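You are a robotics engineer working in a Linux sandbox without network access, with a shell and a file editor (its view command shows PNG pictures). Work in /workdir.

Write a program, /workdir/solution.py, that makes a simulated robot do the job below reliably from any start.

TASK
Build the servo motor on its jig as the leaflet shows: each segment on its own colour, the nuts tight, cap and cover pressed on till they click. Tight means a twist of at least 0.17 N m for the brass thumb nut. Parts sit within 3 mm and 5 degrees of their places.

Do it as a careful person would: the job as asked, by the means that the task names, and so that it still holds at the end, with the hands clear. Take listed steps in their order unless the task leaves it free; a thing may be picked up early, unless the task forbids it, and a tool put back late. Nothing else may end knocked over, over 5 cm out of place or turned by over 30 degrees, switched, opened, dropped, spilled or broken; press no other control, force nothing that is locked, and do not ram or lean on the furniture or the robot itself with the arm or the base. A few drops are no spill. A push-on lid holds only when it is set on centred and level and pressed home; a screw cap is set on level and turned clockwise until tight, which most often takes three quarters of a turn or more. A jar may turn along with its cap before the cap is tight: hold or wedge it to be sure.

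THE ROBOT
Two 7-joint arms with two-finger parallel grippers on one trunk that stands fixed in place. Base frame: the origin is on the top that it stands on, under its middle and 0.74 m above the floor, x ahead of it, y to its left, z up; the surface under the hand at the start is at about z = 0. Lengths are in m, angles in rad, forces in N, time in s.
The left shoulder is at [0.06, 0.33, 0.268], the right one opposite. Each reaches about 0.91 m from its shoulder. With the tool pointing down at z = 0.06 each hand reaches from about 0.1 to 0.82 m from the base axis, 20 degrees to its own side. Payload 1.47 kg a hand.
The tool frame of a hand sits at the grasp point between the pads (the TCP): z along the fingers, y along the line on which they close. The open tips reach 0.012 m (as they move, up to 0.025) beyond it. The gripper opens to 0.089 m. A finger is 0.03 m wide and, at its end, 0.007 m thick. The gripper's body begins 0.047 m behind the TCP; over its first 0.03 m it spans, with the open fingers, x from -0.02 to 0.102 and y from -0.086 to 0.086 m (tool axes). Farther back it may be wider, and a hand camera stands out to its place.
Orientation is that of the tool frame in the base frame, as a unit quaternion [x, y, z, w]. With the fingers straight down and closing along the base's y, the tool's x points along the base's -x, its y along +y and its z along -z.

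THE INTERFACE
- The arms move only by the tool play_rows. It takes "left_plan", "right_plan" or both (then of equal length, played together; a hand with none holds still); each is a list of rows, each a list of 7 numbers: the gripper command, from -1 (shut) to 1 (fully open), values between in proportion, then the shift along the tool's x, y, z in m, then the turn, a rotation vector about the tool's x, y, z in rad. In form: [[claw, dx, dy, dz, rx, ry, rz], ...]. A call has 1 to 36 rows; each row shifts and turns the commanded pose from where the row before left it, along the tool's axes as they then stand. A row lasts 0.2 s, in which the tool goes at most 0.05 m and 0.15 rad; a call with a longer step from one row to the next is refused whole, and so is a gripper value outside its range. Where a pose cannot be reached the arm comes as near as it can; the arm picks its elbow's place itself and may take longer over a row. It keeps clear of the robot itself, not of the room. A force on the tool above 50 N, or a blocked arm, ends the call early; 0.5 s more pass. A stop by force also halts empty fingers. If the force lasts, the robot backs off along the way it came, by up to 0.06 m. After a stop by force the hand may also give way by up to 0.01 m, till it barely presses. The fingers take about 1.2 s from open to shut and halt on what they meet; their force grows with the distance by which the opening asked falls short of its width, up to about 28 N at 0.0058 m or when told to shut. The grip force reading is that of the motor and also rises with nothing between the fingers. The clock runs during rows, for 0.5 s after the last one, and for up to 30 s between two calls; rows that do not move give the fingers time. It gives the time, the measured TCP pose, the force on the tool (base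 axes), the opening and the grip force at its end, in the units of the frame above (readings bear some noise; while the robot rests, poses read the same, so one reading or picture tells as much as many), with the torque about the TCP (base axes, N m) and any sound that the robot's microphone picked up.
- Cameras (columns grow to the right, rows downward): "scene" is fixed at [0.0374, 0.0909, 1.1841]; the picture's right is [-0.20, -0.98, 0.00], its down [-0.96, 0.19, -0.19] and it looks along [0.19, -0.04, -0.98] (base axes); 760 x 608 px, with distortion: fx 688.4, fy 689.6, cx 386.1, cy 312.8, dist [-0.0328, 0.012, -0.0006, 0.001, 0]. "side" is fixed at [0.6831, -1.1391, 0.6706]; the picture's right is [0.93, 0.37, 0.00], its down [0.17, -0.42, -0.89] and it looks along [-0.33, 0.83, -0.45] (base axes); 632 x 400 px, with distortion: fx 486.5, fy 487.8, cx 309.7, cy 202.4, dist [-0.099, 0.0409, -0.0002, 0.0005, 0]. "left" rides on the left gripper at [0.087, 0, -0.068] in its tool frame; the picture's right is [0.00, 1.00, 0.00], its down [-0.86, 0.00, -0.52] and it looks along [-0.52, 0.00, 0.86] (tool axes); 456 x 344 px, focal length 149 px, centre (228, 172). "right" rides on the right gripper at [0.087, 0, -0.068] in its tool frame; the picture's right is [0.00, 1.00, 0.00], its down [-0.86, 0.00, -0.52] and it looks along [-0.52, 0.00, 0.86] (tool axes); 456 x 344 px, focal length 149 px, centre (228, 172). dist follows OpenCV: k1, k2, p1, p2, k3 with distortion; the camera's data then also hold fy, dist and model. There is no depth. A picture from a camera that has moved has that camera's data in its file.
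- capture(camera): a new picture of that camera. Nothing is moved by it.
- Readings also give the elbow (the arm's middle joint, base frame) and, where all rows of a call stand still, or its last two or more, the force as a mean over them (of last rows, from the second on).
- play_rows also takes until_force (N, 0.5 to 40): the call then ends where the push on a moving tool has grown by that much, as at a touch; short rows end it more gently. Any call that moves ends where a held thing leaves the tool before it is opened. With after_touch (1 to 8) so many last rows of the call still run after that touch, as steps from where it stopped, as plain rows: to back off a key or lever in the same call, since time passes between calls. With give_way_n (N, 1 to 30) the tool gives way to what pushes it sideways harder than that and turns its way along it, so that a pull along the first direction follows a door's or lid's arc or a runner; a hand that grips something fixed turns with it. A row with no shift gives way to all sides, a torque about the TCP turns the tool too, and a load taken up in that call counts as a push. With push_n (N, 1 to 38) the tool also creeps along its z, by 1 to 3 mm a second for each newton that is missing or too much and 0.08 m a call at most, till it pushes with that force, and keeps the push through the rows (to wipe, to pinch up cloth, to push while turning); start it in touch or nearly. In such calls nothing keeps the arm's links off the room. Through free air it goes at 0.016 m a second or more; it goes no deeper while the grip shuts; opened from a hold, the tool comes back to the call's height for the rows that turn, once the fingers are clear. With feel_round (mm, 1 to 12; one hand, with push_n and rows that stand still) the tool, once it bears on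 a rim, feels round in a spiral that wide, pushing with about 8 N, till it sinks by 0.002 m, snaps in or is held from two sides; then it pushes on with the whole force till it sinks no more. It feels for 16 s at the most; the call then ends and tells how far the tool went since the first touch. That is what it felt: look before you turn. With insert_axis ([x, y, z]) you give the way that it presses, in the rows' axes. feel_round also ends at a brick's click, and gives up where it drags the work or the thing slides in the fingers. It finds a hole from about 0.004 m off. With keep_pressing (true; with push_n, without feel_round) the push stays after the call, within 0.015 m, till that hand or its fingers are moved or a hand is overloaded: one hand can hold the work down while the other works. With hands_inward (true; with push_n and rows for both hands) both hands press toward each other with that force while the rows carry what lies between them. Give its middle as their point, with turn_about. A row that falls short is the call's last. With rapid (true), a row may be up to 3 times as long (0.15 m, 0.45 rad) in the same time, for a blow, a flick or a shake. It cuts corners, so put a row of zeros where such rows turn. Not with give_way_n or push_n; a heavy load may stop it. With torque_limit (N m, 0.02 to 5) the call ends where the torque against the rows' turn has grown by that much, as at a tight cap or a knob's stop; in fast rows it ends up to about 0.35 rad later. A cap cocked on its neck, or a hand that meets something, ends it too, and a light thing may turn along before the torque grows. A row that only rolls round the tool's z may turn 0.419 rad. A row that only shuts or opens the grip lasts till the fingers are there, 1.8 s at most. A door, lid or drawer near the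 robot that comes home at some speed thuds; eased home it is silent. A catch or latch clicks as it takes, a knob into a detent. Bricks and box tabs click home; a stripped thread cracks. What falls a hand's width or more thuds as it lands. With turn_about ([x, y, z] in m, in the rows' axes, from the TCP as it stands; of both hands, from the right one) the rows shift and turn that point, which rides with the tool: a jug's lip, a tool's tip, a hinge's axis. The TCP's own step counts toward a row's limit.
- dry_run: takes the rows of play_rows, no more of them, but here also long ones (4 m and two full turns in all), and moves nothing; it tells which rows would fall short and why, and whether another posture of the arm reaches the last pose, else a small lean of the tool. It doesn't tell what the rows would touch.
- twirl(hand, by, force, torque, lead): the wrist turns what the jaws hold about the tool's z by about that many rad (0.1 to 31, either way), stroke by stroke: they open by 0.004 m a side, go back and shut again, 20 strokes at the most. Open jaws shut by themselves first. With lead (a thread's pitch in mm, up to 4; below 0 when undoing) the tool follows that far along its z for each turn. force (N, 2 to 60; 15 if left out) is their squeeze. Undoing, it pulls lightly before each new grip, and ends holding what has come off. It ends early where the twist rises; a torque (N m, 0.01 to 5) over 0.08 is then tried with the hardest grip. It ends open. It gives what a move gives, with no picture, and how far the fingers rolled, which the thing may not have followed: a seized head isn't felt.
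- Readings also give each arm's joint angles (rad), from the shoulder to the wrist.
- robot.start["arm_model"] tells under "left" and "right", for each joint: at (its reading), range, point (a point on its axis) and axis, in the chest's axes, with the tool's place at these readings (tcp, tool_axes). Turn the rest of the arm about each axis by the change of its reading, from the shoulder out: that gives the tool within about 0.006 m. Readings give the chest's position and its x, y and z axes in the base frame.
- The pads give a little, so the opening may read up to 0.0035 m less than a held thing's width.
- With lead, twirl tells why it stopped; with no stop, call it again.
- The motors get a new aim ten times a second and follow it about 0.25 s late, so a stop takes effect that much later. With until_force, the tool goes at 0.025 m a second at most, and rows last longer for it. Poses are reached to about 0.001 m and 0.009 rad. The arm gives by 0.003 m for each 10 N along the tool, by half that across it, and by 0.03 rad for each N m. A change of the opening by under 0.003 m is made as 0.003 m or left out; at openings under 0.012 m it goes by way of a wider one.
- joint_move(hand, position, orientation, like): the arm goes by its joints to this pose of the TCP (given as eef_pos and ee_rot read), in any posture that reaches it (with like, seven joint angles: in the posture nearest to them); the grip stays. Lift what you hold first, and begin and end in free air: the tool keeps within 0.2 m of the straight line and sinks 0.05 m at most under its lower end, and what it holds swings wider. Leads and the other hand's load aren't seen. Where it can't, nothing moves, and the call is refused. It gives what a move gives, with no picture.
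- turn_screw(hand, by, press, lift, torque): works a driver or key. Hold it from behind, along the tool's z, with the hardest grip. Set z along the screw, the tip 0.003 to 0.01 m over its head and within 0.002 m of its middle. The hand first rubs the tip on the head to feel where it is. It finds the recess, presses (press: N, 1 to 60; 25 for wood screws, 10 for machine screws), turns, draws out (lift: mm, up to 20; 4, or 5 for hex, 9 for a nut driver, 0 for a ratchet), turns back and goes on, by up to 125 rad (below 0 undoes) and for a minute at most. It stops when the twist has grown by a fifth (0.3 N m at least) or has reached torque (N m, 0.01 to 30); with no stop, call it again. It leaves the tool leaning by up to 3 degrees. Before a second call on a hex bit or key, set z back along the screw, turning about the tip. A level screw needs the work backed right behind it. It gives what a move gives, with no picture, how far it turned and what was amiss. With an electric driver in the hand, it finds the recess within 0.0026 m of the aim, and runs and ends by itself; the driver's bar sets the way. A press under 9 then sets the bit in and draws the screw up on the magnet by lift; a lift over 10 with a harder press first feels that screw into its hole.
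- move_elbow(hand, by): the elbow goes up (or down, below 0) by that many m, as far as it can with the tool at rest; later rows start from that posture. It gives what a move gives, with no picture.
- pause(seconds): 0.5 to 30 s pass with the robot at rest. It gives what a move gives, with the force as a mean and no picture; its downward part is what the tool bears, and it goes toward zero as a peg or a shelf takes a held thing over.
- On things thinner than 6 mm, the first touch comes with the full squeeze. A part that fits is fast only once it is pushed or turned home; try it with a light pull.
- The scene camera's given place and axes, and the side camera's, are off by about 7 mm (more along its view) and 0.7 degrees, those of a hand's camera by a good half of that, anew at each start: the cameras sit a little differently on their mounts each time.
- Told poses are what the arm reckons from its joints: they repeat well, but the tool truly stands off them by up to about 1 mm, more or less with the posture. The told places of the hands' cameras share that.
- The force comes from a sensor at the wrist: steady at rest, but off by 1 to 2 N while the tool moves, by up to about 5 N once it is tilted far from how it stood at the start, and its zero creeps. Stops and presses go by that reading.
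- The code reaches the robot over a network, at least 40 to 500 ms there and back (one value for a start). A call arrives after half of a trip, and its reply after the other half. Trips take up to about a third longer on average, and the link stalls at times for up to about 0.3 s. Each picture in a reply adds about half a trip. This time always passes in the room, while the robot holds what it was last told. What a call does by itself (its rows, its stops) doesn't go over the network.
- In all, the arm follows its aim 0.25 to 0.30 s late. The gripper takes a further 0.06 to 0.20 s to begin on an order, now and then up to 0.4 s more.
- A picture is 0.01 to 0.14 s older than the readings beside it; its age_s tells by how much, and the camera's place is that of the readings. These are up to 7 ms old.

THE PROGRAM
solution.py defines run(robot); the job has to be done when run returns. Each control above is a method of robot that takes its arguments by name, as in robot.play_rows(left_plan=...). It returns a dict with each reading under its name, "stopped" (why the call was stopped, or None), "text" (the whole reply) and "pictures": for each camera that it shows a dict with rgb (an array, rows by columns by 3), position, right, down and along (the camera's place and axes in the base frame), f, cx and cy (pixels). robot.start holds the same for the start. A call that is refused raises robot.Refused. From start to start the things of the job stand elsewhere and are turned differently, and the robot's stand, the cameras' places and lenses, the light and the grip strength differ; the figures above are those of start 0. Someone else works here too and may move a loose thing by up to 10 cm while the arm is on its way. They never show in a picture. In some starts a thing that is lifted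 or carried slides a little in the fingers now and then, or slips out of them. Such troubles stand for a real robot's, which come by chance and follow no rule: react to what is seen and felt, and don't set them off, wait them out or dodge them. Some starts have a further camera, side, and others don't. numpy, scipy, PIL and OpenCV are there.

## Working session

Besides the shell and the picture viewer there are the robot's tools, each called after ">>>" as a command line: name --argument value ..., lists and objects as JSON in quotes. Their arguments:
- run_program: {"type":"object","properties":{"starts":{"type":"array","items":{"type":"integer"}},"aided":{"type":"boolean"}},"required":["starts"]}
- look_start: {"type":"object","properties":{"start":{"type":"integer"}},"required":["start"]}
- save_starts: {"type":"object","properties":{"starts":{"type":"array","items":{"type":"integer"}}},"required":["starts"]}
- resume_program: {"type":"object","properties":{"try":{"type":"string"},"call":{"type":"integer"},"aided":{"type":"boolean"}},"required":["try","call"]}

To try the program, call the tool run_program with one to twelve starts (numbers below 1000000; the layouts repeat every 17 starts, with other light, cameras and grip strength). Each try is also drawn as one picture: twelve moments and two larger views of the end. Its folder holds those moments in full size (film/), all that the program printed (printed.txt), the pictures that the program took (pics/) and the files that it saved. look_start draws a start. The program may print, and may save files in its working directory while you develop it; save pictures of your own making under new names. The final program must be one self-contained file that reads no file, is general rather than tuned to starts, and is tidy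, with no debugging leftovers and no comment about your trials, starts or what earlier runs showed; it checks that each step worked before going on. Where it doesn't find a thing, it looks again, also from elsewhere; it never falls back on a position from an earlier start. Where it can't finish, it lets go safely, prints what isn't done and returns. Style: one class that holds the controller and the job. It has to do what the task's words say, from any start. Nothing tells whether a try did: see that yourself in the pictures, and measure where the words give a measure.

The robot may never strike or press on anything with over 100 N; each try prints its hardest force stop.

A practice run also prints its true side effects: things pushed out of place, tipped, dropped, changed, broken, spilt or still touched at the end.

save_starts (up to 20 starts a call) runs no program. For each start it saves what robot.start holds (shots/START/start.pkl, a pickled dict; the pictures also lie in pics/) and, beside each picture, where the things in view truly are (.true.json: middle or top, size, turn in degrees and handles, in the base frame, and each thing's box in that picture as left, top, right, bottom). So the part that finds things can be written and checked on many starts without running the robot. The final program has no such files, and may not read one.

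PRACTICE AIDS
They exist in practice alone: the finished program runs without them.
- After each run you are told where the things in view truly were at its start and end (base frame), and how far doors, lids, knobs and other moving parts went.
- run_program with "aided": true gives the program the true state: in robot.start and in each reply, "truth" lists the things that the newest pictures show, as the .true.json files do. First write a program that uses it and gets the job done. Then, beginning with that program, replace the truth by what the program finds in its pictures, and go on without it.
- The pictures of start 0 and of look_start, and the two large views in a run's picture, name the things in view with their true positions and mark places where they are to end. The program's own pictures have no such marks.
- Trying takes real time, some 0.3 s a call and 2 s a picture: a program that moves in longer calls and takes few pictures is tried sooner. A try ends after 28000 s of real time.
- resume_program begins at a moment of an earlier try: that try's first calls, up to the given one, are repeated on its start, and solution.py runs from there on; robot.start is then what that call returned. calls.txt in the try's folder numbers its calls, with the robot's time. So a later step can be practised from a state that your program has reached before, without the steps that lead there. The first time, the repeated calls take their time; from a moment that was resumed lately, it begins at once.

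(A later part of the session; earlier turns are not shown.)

View /workdir/v/a.png

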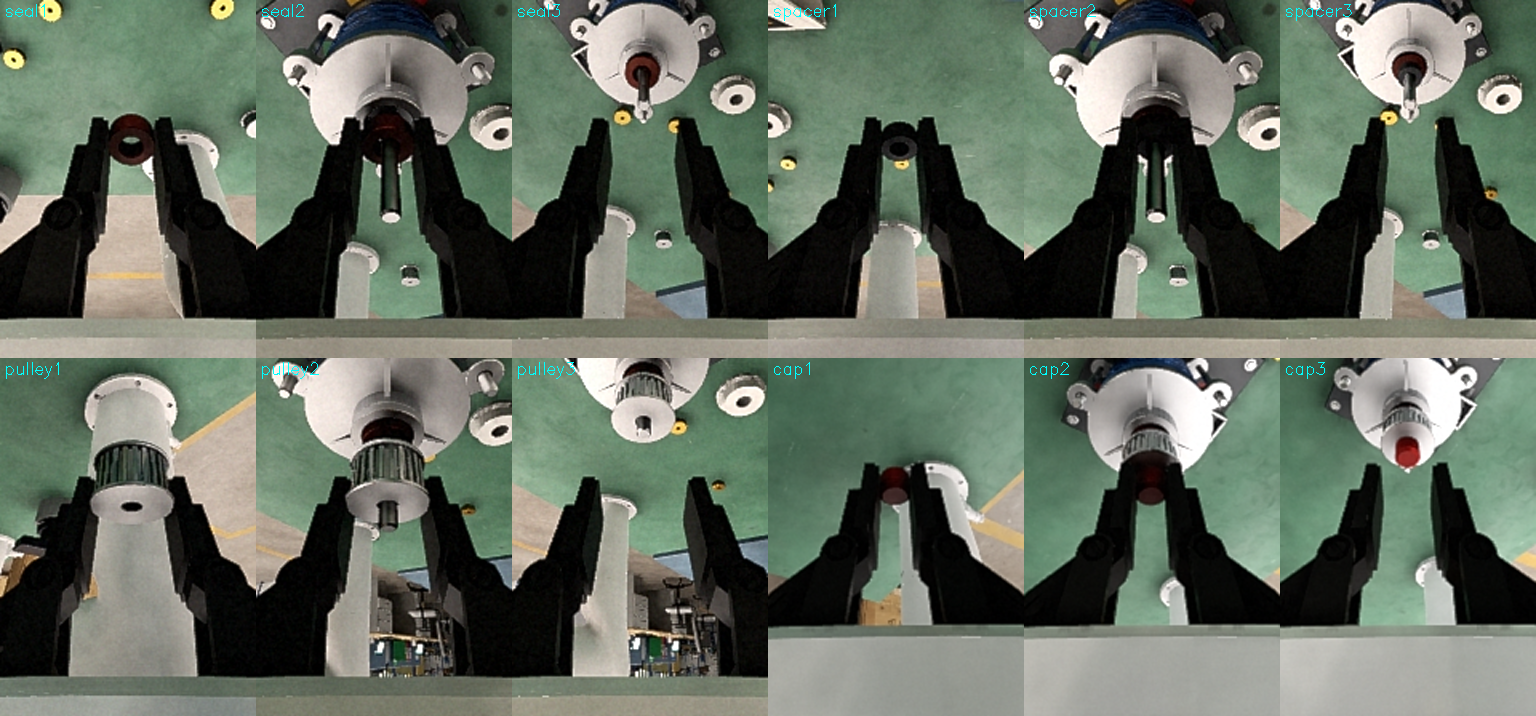

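```bash
cd /workdir; ls; ls tools; wc -l tools/*.py
```

```text
pics
runs
shots
solution.py
start0
tools
v
__pycache__
ba0.py
base.py
crop.py
geo.py
jigfit.py
mech.py
stats.py
tile.py
vis.py
   26 tools/ba0.py
   58 tools/base.py
    4 tools/crop.py
   20 tools/geo.py
   50 tools/jigfit.py
   70 tools/mech.py
   24 tools/stats.py
    8 tools/tile.py
   24 tools/vis.py
  284 total
```

```bash
cd /workdir; cat tools/geo.py tools/vis.py tools/base.py tools/mech.py
```

```text
import numpy as np, cv2, json, pickle
def K(p): return np.array([[p['f'],0,p['cx']],[0,p.get('fy',p['f']),p['cy']],[0,0,1.]])
def Rm(p): return np.array([p['right'],p['down'],p['along']],float)
def ray(p,uv):
    uv=np.array(uv,float).reshape(-1,1,2)
    n=cv2.undistortPoints(uv,K(p),np.array(p.get('dist',np.zeros(5)),float)).reshape(-1,2)
    return np.c_[n,np.ones(len(n))]@Rm(p)
def back(p,uv,z):
    d=ray(p,uv); o=np.array(p['position'])
    return o+d*((z-o[2])/d[:,2])[:,None]
def proj(p,X):
    X=(np.array(X,float).reshape(-1,3)-np.array(p['position']))@Rm(p).T
    return cv2.projectPoints(X,np.zeros(3),np.zeros(3),K(p),np.array(p.get('dist',np.zeros(5)),float))[0].reshape(-1,2)
def load(f):
    p=json.load(open(f[:-4]+'.json')); p['rgb']=cv2.imread(f)[:,:,::-1].copy(); return p
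def tri(ps,uvs):
    A=np.zeros((3,3));b=np.zeros(3)
    for p,uv in zip(ps,uvs):
        d=ray(p,uv)[0]; d/=np.linalg.norm(d); M=np.eye(3)-np.outer(d,d); A+=M; b+=M@np.array(p['position'])
    return np.linalg.solve(A,b)
import numpy as np, cv2
from scipy.spatial.transform import Rotation as Rot
from scipy.optimize import least_squares
def circle(r,z,n=48,c=(0,0)):
    a=np.arange(n)*2*np.pi/n
    return np.c_[c[0]+r*np.cos(a),c[1]+r*np.sin(a),np.full(n,z),np.cos(a),np.sin(a),np.zeros(n)]
def poly(v,z,n=6):
    v=np.array(v,float);o=[]
    for a,b in zip(v,np.roll(v,-1,0)):
        t=(np.arange(n)+1)/(n+1);d=(b-a)/np.linalg.norm(b-a)
        o.append(np.c_[a+t[:,None]*(b-a),np.full(n,z),np.tile([d[1],-d[0],0],(n,1))])
    return np.vstack(o)
def rect(x0,x1,y0,y1,z,n=6): return poly([(x0,y0),(x1,y0),(x1,y1),(x0,y1)],z,n)
def rz(a): return Rot.from_euler('z',a).as_matrix()
def turn(E,a): return np.c_[E[:,:3]@rz(a).T,E[:,3:]@rz(a).T]
def pr(p,X,cal):
    c=((X-p['position'])@np.array([p['right'],p['down'],p['along']]).T-cal[:3])@Rot.from_rotvec(cal[3:6]).as_matrix().T
    return p['f']*c[:,:2]/c[:,2:]+[p['cx'],p['cy']]
def ortho(p,cal,c,z,half,ppm,yaw=0):
    N=int(2*half*ppm); g=(np.arange(N)-N/2+.5)/ppm
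    U,V=np.meshgrid(g,-g)
    X=np.stack([U,V,0*U],-1).reshape(-1,3)@rz(yaw).T+[c[0],c[1],z]
    uv=pr(p,X,cal).reshape(N,N,2).astype('f4')
    return cv2.remap(p['rgb'],uv[...,0],uv[...,1],cv2.INTER_CUBIC)[:,:,::-1].copy()
import numpy as np, time, os, pickle
from scipy.spatial.transform import Rotation as Rot
np.set_printoptions(precision=4,suppress=True,linewidth=200)
DOWN=np.diag([-1.,1,-1])
def down(yaw=0,tilt=0):
    return Rot.from_euler('z',yaw).as_matrix()@DOWN@Rot.from_euler('y',tilt).as_matrix()
class B:
    def __init__(s,robot):
        s.r=robot; s.s=robot.start; s.claw={'left':1.,'right':1.}
    def pose(s,h): return np.array(s.s[h+'_eef_pos']),Rot.from_quat(s.s[h+'_ee_rot']).as_matrix()
    def rows(s,h,p,R,step=0.045,ang=0.14):
        p0,R0=s.pose(h)
        if R is None: R=R0
        rv=Rot.from_matrix(R0.T@R).as_rotvec()
        n=int(max(1,np.ceil(np.linalg.norm(p-p0)/step),np.ceil(np.linalg.norm(rv)/ang)))
        out=[];Rc=R0
        for i in range(n):
            out.append([s.claw[h],*(Rc.T@(p-p0)/n),*(rv/n)]); Rc=Rc@Rot.from_rotvec(rv/n).as_matrix()
        return [[float(x) for x in r] for r in out]
    def move(s,h,p,R=None,step=0.045,**k):
        p=np.array(p,float)
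        rows=s.rows(h,p,R,step)
        for i in range(0,len(rows),36):
            s.s=s.r.play_rows(**{h+'_plan':rows[i:i+36]},**k)
            if s.s['stopped']: print('STOPPED',s.s['stopped']); break
        e=s.pose(h)[0]-p
        if np.linalg.norm(e)>0.002 and not k: print('short',h,p,e)
        return s.s
    def cap(s,c,name=None):
        r=s.r.capture(camera=c)
        return r['pictures'][c]
SH={'left':np.array([0.06,0.33,0.268]),'right':np.array([0.06,-0.33,0.268])}
def natural(h,p,yaw):
    d=np.array(p)-SH[h]; th=np.arctan2(d[1],d[0]); r=np.hypot(d[0],d[1])-0.076; z=d[2]+0.2468
    a=np.hypot(.0525,.293); b=np.hypot(.0775,.3425); D=np.hypot(r,z)
    al=np.arccos(np.clip((a*a+D*D-b*b)/(2*a*D),-1,1)); be=np.arccos(np.clip((a*a+b*b-D*D)/(2*a*b),-1,1))
    q2=np.arctan2(r,z)-al-np.arctan2(.0525,.293)
    q4=np.pi-be+np.arctan2(.0525,.293)+np.arctan2(.0775,.3425)
    q6=np.pi-q2-q4; q7=np.pi-(yaw-th)%(2*np.pi)
    s=-1 if h=='left' else 1
    return [s*th,q2,0,q4,0,q6,s*q7]
def quat(R): return [float(x) for x in Rot.from_matrix(R).as_quat()]
def path_rows(claw,p0,R0,poses):
    out=[]
    for p,R in poses:
        out.append([float(x) for x in [claw,*(R0.T@(p-p0)),*Rot.from_matrix(R0.T@R).as_rotvec()]]); p0,R0=p,R
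    return out
import cv2,json
def pol(h,r,th,z): return np.array([SH[h][0]+r*np.cos(th),SH[h][1]+r*np.sin(th),z])
def jm(b,h,p,yaw,tilt=0):
    p=np.array(p,float); q=natural(h,p,yaw)
    try: b.s=b.r.joint_move(hand=h,position=p.tolist(),orientation=quat(down(yaw,tilt)),like=[float(x) for x in q])
    except b.r.Refused as e: print('refused',e)
def snap(b,h,name):
    c=b.cap(h)
    cv2.imwrite(name+'.png',c['rgb'][:,:,::-1])
    json.dump({k:(x.tolist() if hasattr(x,'tolist') else x) for k,x in c.items() if k!='rgb'}|{'tcp':b.s.get(h+'_eef_pos'),'q':b.s.get(h+'_ee_rot')},open(name+'.json','w'))
    return c
from base import *
def tip(w): return np.sqrt(.055**2-(.035465-(.0888-w)/2)**2)-.042+.012
S={'left':1,'right':-1}
JIG=np.array([0.3401,0.0001]);
class M(B):
    def __init__(s,robot):
        super().__init__(robot)
        for h in S: s.claw[h]=float(np.clip(s.s[h+'_grip_width']/0.0444-1,-1,1))
    def park(s,h): jm(s,h,pol(h,0.35,1.3*S[h],0.36),1.3*S[h]+np.pi)
    def grip(s,h,w):
        s.claw[h]=float(np.clip(w/0.0444-1,-1,1))
        s.s=s.r.play_rows(**{h+'_plan':[[s.claw[h],0,0,0,0,0,0]]}); return s.s[h+'_grip_width']
    def exact(s,h,p,R=None):
        for i in range(3):
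            s.move(h,p,R,step=0.03)
            if np.linalg.norm(s.pose(h)[0]-p)<0.0003: break
    def say(s,h,t):
        p,R=s.pose(h); w=s.s[h+'_grip_width']
        print(f'{t:14s} t={s.s["t"]:.0f} p={p*1000} tipz={1000*(p[2]-tip(w)):.1f} w={w*1000:.1f} F={np.array(s.s[h+"_wrist_force"])} T={np.array(s.s[h+"_wrist_torque"])} {s.s["stopped"]} {[v for k,v in s.s.items() if "sound" in k]}')
    def lower(s,h,d,force=4,step=0.002,**k):
        n=int(np.ceil(d/step)); R=s.pose(h)[1]; v=R.T@np.array([0,0,-d/n])
        s.s=s.r.play_rows(**{h+'_plan':[[s.claw[h],*map(float,v),0,0,0]]*n},until_force=force,**k)
    def up(s,h,z):
        p=s.pose(h)[0]; s.move(h,[p[0],p[1],z])
    def truth(s,h,name,near):
        t=s.r.capture(camera=h).get('truth',[])
        if isinstance(t,dict): t=t['things']
        t=[x for x in t if name in x['name']]
        return min(t,key=lambda x:np.linalg.norm(np.array(x['centre'][:2])-near[:2])) if t else None
    def show(s,*names):
        t=s.r.capture(camera='scene').get('truth',[])
        if isinstance(t,dict): t=t['things']
        for x in t:
            if any(n in x['name'] for n in names) and np.linalg.norm(np.array(x['centre'][:2])-JIG)<0.09: print('   ',x['name'],x['centre'],x['yaw'],x['tilt'],x['foot_top_z'])
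    def pick(s,h,xy,yaw,w,ztip,slack=0.012,zup=0.22):
        s.grip(h,min(0.0888,w+slack))
        jm(s,h,[xy[0],xy[1],zup],yaw)
        s.move(h,[xy[0],xy[1],ztip+tip(w)+0.02],down(yaw))
        s.exact(h,np.array([xy[0],xy[1],ztip+tip(w)]),down(yaw))
        s.grip(h,0); s.say(h,'gripped'); s.up(h,zup); s.say(h,'lifted')
    def creep(s,h,p,R,d,n=4):
        """come down the last d to p in n steps, correcting sideways"""
        for i in range(n):
            s.move(h,p+[0,0,d*(n-1-i)/n],R,step=0.03)
    def seat(s,h,p,R,entry,force=4,tag='',probes=((0,0),(1,0),(-1,0),(0,1),(0,-1),(1,1),(-1,-1),(1,-1),(-1,1)),ok=0.0015):
        """p: TCP when seated; entry: height above p at which it may first touch"""
        for o in probes:
            q=p+[o[0]*0.0008,o[1]*0.0008,0]
            s.move(h,q+[0,0,entry+0.008],R,step=0.03); s.creep(h,q+[0,0,entry+0.002],R,0.004)
            e0=(s.pose(h)[0]-q)*1000
            s.lower(h,entry+0.005,force,step=max(0.0015,(entry+0.005)/34))
            e=(s.pose(h)[0]-p)*1000
            print(f'{tag} probe {o} start {e0[:2].round(1)} end {e.round(1)} F={s.s[h+"_wrist_force"]} w={s.s[h+"_grip_width"]} {"stop" if s.s["stopped"] else "free"}')
            if e[2]<ok*1000: return True
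        return False
    def take(s,h,p,R,w,slack=0.012,zup=0.22,yaw=None,tilt=0):
        s.grip(h,min(0.0888,w+slack))
        jm(s,h,[p[0],p[1],zup],yaw,tilt)
        s.move(h,p+[0,0,0.03],R); s.creep(h,p,R,0.012,3)
        s.grip(h,0); e=(s.pose(h)[0]-p)*1000; w0=s.s[h+'_grip_width']; s.up(h,zup); print('take',e.round(1),w0,s.s[h+'_grip_width'],s.s[h+'_wrist_force'])
def grasp(xy,yaw,w,ztip,tilt=0):
    R=down(yaw,tilt); c=np.array([xy[0],xy[1],ztip])
    if tilt: c=c-R[:,0]*0.015*np.sign(-R[2,0])
    return c-R[:,2]*tip(w),R
def u(a): return np.array([np.cos(a),np.sin(a)])
def held(b,h):
    if b.s[h+'_grip_width']<0.002: print('LOST',b.s['stopped']); raise SystemExit
P5=((0,0),(1,0),(-1,0),(0,1),(0,-1))
def held(b,h):
    if b.s[h+'_grip_width']<0.002 or (b.s['stopped'] and 'left the' in b.s['stopped']): print('LOST',b.s['stopped'],b.s[h+'_eef_pos'],b.s[h+'_grip_width'],b.s['t']); raise SystemExit
```

```bash
cd /workdir; cat tools/jigfit.py tools/stats.py tools/tile.py tools/crop.py
```

```text
import sys,glob; sys.path.insert(0,'/workdir/tools')
from geo import *; from vis import *
np.set_printoptions(precision=2,suppress=True,linewidth=200)
G=dict(px0=-90,px1=72,py=87,t0=51,t1=62,tw=5.3,bx0=-87,bx1=-53.5,by=19.6,bz=35.5,wx0=-81,wx1=62,wy=77,wr=6.3,wz=13.2,br=46,brz=26,sr=21,sz=30,si=17,pr=40.5,pz=30.5)
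names=list(G)
def model(g):
    g=dict(zip(names,g));E=[];ch=[]
    def add(e,c): E.append(e);ch.extend([c]*len(e))
    add(rect(g['px0'],g['px1'],-g['py'],g['py'],12,14),0)
    for k in range(6): add(turn(rect(g['t0'],g['t1'],-g['tw'],g['tw'],12.1,3),np.radians(30+60*k)),1)
    add(rect(g['bx0'],g['bx1'],-g['by'],g['by'],g['bz'],6),2)
    for x in (g['wx0'],g['wx1']):
        for y in (-g['wy'],g['wy']): add(circle(g['wr'],g['wz'],10,(x,y)),2)
    add(circle(g['br'],g['brz'],48),2)
    add(circle(g['sr'],g['sz'],36),3)
    E=np.vstack(E);E[:,:3]/=1000
    return E,np.array(ch)
def feats(p):
    im=p['rgb'].astype('f4');ch=im.max(2)-im.min(2)
    return np.dstack([im[...,1]*2,-2*ch,-im.mean(2),2*ch])
def place(E,j): return np.c_[E[:,:3]@rz(j[2]).T+[j[0],j[1],0],E[:,3:]@rz(j[2]).T]
for h in ('left','right'):
    ps=[load(f'/workdir/runs/007_start0/{h}{k}.png') for k in range(10)]
    F=[feats(p) for p in ps]
    x=np.r_[np.zeros(6),0.3405,0.0005,0,list(G.values())];x0=x.copy()
    for it,L in enumerate([7,6,5,4,3,3,2,2,2]):
        E,ch=model(x[9:]);W=place(E,x[6:9]);obs=[]
        for p,f in zip(ps,F):
            uv=pr(p,W[:,:3],x);t=pr(p,W[:,:3]+np.cross([0,0,1e-4],W[:,3:]),x)-uv;n=np.c_[t[:,1],-t[:,0]];n/=np.linalg.norm(n,axis=1)[:,None]
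            n*=np.sign(((pr(p,W[:,:3]+1e-4*W[:,3:],x)-uv)*n).sum(1))[:,None]
            s=np.arange(-L-.5,L+.6,.25);q=(uv[:,None]+s[:,None]*n[:,None]).astype('f4')
            pf=cv2.remap(f,q[...,0],q[...,1],cv2.INTER_CUBIC)[np.arange(len(uv)),:,ch]
            g=pf[:,4:]-pf[:,:-4];k=g.argmax(1);d=s[2:-2][k]
            ok=(g.max(1)>15)&(k>0)&(k<g.shape[1]-1)&(uv[:,1]>8)&(uv[:,1]<200)&(uv[:,0]>8)&(uv[:,0]<448)
            vis=((p['position']-W[:,:3])*W[:,3:]).sum(1)<0.02
            ok&=vis|(ch==1)|(ch==3)
            obs.append((ok,(uv+d[:,None]*n)[ok],n[ok]))
        def res(x):
            W=place(model(x[9:])[0],x[6:9])
            return np.concatenate([((pr(p,W[o[0],:3],x)-o[1])*o[2]).sum(1) for p,o in zip(ps,obs)]+[(x[9:]-x0[9:])*(.2 if it>1 else 10)])
        s=least_squares(res,x,loss='cauchy',f_scale=max(.3,L/5),x_scale=np.r_[np.full(9,1e-3),np.ones(len(G))],max_nfev=12);x=s.x
    print(h,x[:9]*1000,np.median(abs(s.fun)),len(s.fun));print({k:round(float(v),1) for k,v in zip(names,x[9:])})
    np.save(f'/workdir/v/cal_{h}.npy',x)
    if h=='left':
        ims=[]
        for k,z,half in ((2,0.0305,0.055),(5,0.0305,0.055)):
            im=ortho(ps[k],x,x[6:8],z,half,7000,x[8]);N=len(im)
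            for r in (10,20,30,40,50): cv2.circle(im,(N//2,N//2),r*7,(255,0,0),1)
            ims.append(im)
        cv2.imwrite('/workdir/v/a.png',np.hstack(ims))
import sys,glob,re; sys.path.insert(0,'/workdir/tools')
from geo import *; from vis import *
def norm(rgb):
    im=rgb.astype('f4'); s=im[:200:2,::2].reshape(-1,3)
    m=(s[:,1]>1.2*s[:,0])&(s[:,1]>1.08*s[:,2])&(s[:,1]>45)
    t=np.median(s[m],0); return im*(np.array([75,120,92])/t).astype('f4'),t
if __name__=='__main__':
  rows={};T=[]
  for d in sorted(glob.glob('/workdir/runs/00[89]_*')):
    lay=int(re.findall(r'start(\d+)',d)[0])%17
    th=json.load(open(f'/workdir/shots/{lay}/pics/000_scene.true.json'))['things']
    ps=[load(f'{d}/{h}{k}.png') for h in('left','right') for k in range(8)]
    for p in ps: p['rgb'],t=norm(p['rgb']);T.append(t)
    for i,t in enumerate(th):
        if i in (1,5,6,7):continue
        c=np.array(t['centre']);c[2]=t['foot_top_z'][1] if i!=10 else 0.055
        def cost(p):
            uv=pr(p,c[None],np.zeros(6))[0]
            return np.hypot(*(c-p['position'])[:2])+(0 if 10<uv[0]<446 and 10<uv[1]<195 else 9)
        p=min(ps,key=cost)
        half=0.036 if i not in(8,9,11) else 0.07
        rows.setdefault(i,[]).append(cv2.resize(np.clip(ortho(p,np.zeros(6),c,c[2],half,1500)*0.85,0,255).astype('u1'),(100,100)))
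  cv2.imwrite('/workdir/v/a.png',np.vstack([np.hstack(r) for r in rows.values()]))
  print(np.percentile(T,[0,5,50,95,100],axis=0))
import sys,cv2,numpy as np
# tile.py out scale cols x0 y0 x1 y1 files...
o,s,c=sys.argv[1],float(sys.argv[2]),int(sys.argv[3]);x0,y0,x1,y1=map(int,sys.argv[4:8])
ims=[]
for f in sys.argv[8:]:
    im=cv2.resize(cv2.imread(f)[y0:y1,x0:x1],None,fx=s,fy=s,interpolation=cv2.INTER_CUBIC); cv2.putText(im,f.split('/')[-1][:-4],(4,16),0,.55,(255,255,0),1); ims.append(im)
while len(ims)%c: ims.append(0*ims[0])
cv2.imwrite(o,np.vstack([np.hstack(ims[i:i+c]) for i in range(0,len(ims),c)]))
import sys,cv2
f,x0,y0,x1,y1,s,o=sys.argv[1],*map(int,sys.argv[2:6]),float(sys.argv[6]),sys.argv[7]
im=cv2.imread(f)[y0:y1,x0:x1]
cv2.imwrite(o,cv2.resize(im,None,fx=s,fy=s,interpolation=cv2.INTER_CUBIC))
```

View /workdir/start0/pics/000_scene.png

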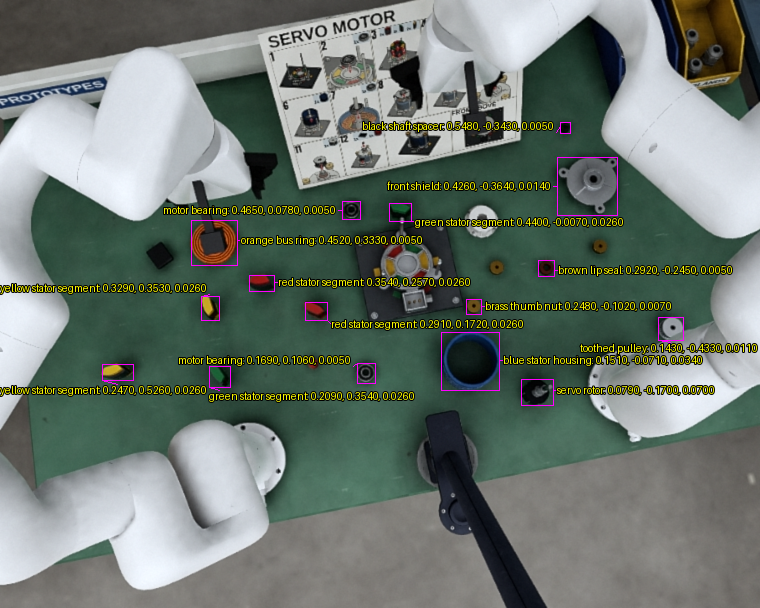

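```bash
cd /workdir; cat solution.py; ls runs; ls runs/008_start18; ls shots/1 shots/1/pics; cat shots/1/pics/000_scene.true.json | head -c 2500
```

```text
import sys
sys.path.insert(0,'/workdir/tools')
from mech import *
def txt(b): print([l for l in b.s['text'].split('\n') if not l.startswith(('left','right','chest','t:','stops so'))])
def run(robot):
    b=M(robot); h='right'; Y=-2*np.pi/3
    b.s=robot.pause(seconds=0.5); b.grip(h,0.046); b.up(h,0.22)
    for name,near,w,zt,yaw,tilt in (('seal',(0.292,-0.245),0.026,0.004,np.pi,0),('spacer',(0.548,-0.343),0.018,0.003,np.pi,0),('pulley',(0.143,-0.433),0.035,0.006,2.25,-0.3)):
        jm(b,h,[near[0]+.03,near[1]-.03,0.22],yaw)
        t=b.truth(h,name,np.array(near))
        b.take(h,*grasp(t['centre'],yaw,w,zt,tilt),w,yaw=yaw,zup=0.22,tilt=tilt); snap(b,h,name+'1')
        p,R=grasp(JIG,Y,w,0.168+zt,tilt)
        jm(b,h,[*p[:2],0.23],Y,tilt); held(b,h)
        b.move(h,p+[0,0,0.009],R);b.creep(h,p+[0,0,0.003],R,0.006)
        b.lower(h,0.066,step=0.002,force=4); b.say(h,'down'); b.show(name)
        if b.pose(h)[0][2]>p[2]-0.003:
            b.s=robot.play_rows(right_plan=[[-1,0,0,0,0,0,0]]*3,push_n=5,feel_round=3,insert_axis=[float(x) for x in R.T@[0,0,-1]]); b.say(h,'feel');b.lower(h,0.06,step=0.002,force=4); b.say(h,'down'); b.show(name)
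        snap(b,h,name+'2')
        b.grip(h,w+0.006); b.up(h,0.22); b.show(name); snap(b,h,name+'3')
    b.park(h); h='left'; Y=-Y
    jm(b,h,[0.2,0.19,0.22],Y); t=b.truth(h,'cap',np.array([0.2,0.19])); print(t)
    b.take(h,*grasp(t['centre'],Y,0.015,0.005),0.015,yaw=Y,zup=0.22); snap(b,h,'cap1')
    p,R=grasp(JIG,Y,0.015,0.168+0.005); b.move(h,[*JIG,0.22],R); held(b,h)
    b.move(h,p+[0,0,0.009],R);b.creep(h,p+[0,0,0.003],R,0.006)
    for f in (4,10,20):
        b.lower(h,0.02,step=0.001,force=f); b.say(h,'down'); txt(b); b.show('cap')
    snap(b,h,'cap2'); b.grip(h,0.025); b.up(h,0.22); b.show('cap'); snap(b,h,'cap3')
    jm(b,h,[0.446,0.432,0.22],np.pi); t=b.truth(h,'cover',np.array([0.446,0.432])); print(t)
002_start0
003_start0
004_start0
005_start0
006_start0
007_start0
008_start0
008_start108
008_start126
008_start18
008_start36
008_start54
008_start72
008_start90
009_start144
009_start162
009_start180
009_start198
009_start216
009_start234
009_start252
009_start270
009_start288
010_start0
011_start0
012_start0
013_start0
014_start0
015_start0
016_start0
017_start0
018_start0
019_start0
020_start0
021_start0
022_start0
023_start0
024_start0
025_start0
026_start0
027_start0
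028_start0
029_start0
calls.txt
film
film.png
left0.json
left0.png
left1.json
left1.png
left2.json
left2.png
left3.json
left3.png
left4.json
left4.png
left5.json
left5.png
left6.json
left6.png
left7.json
left7.png
pics
printed.txt
right0.json
right0.png
right1.json
right1.png
right2.json
right2.png
right3.json
right3.png
right4.json
right4.png
right5.json
right5.png
right6.json
right6.png
right7.json
right7.png
solution.py
shots/1:
pics
start.pkl

shots/1/pics:
000_left.json
000_left.png
000_left.true.json
000_right.json
000_right.png
000_right.true.json
000_scene.json
000_scene.png
000_scene.true.json
000_side.json
000_side.png
000_side.true.json
{"time_s": 0.0, "things": [{"name": "motor bearing", "centre": [0.415, 0.511, 0.005], "size": [0.032, 0.032, 0.01], "yaw": 90.0, "tilt": 0, "foot_top_z": [0.0, 0.01], "box": [215, 224, 234, 241]}, {"name": "motor bearing", "centre": [0.149, 0.433, 0.005], "size": [0.032, 0.032, 0.01], "yaw": 52.0, "tilt": 0, "foot_top_z": [0.0, 0.01], "box": [199, 370, 217, 387]}, {"name": "yellow stator segment", "centre": [0.256, 0.605, 0.026], "size": [0.018, 0.04, 0.051], "yaw": -27.0, "tilt": 0, "foot_top_z": [0.0, 0.051], "box": [130, 280, 154, 300]}, {"name": "green stator segment", "centre": [0.319, 0.46, 0.026], "size": [0.018, 0.04, 0.051], "yaw": -93.0, "tilt": 0, "foot_top_z": [0.0, 0.051], "box": [217, 275, 235, 299]}, {"name": "red stator segment", "centre": [0.386, 0.264, 0.026], "size": [0.018, 0.04, 0.051], "yaw": -166.0, "tilt": 0, "foot_top_z": [0.0, 0.051], "box": [328, 281, 350, 296]}, {"name": "yellow stator segment", "centre": [0.258, 0.251, 0.026], "size": [0.018, 0.04, 0.051], "yaw": 132.0, "tilt": 0, "foot_top_z": [0.0, 0.051], "box": [313, 346, 328, 368]}, {"name": "green stator segment", "centre": [0.341, 0.56, 0.026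], "size": [0.018, 0.04, 0.051], "yaw": 105.0, "tilt": 0, "foot_top_z": [0.0, 0.051], "box": [175, 244, 192, 269]}, {"name": "red stator segment", "centre": [0.308, 0.315, 0.026], "size": [0.018, 0.04, 0.051], "yaw": -146.0, "tilt": 0, "foot_top_z": [0.0, 0.051], "box": [286, 310, 310, 325]}, {"name": "orange bus ring", "centre": [0.583, 0.515, 0.005], "size": [0.08, 0.08, 0.01], "yaw": -129.0, "tilt": 0, "foot_top_z": [0.0, 0.01], "box": [235, 132, 277, 173]}, {"name": "blue stator housing", "centre": [0.121, -0.12, 0.034], "size": [0.092, 0.092, 0.068], "yaw": -114.0, "tilt": 0, "foot_top_z": [0.0, 0.068], "box": [462, 476, 520, 536]}, {"name": "servo rotor", "centre": [0.274, -0.052, 0.07], "size": [0.042, 0.042, 0.139], "yaw": -87.0, "tilt": 0, "foot_top_z": [0.0, 0.139], "box": [469, 396, 495, 420]}, {"name": "front shield", "centre": [0.571, -0.186, 0.014], "size": [0.111, 0.109, 0.027], "yaw": -148.0, "tilt": 0, "foot_top_z": [0.0, 0.027], "box": [585, 259, 605, 270]}, {"name": "brown lip seal", "centre": [0.247, -0.371, 0.005], "size": [0.026, 0.026, 0.01], "yaw": 78.0, "tilt": 0, "foot_top_z": [0.0, 0.01]}, {"name": "black shaft spacer", "centre": [0.241, 0.089, 0.005], "size": [0.018, 0.018, 0.01], "yaw": 29.0, "tilt": 0, "foot_top_z": [0.0, 0.01], "box": [396, 393, 405, 403]}, {"name": "toothed pulley", "centre": [0.365, -
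```

```bash
cd /workdir; python3 tools/tile.py v/b.png 1 4 0 0 456 260 runs/008_start18/left?.png runs/008_start18/right?.png; python3 tools/stats.py
```

```text
[[ 51.    78.    57.  ]
 [ 62.    89.    66.  ]
 [ 81.   113.    89.  ]
 [ 97.   132.   109.45]
 [109.   140.   122.  ]]
```

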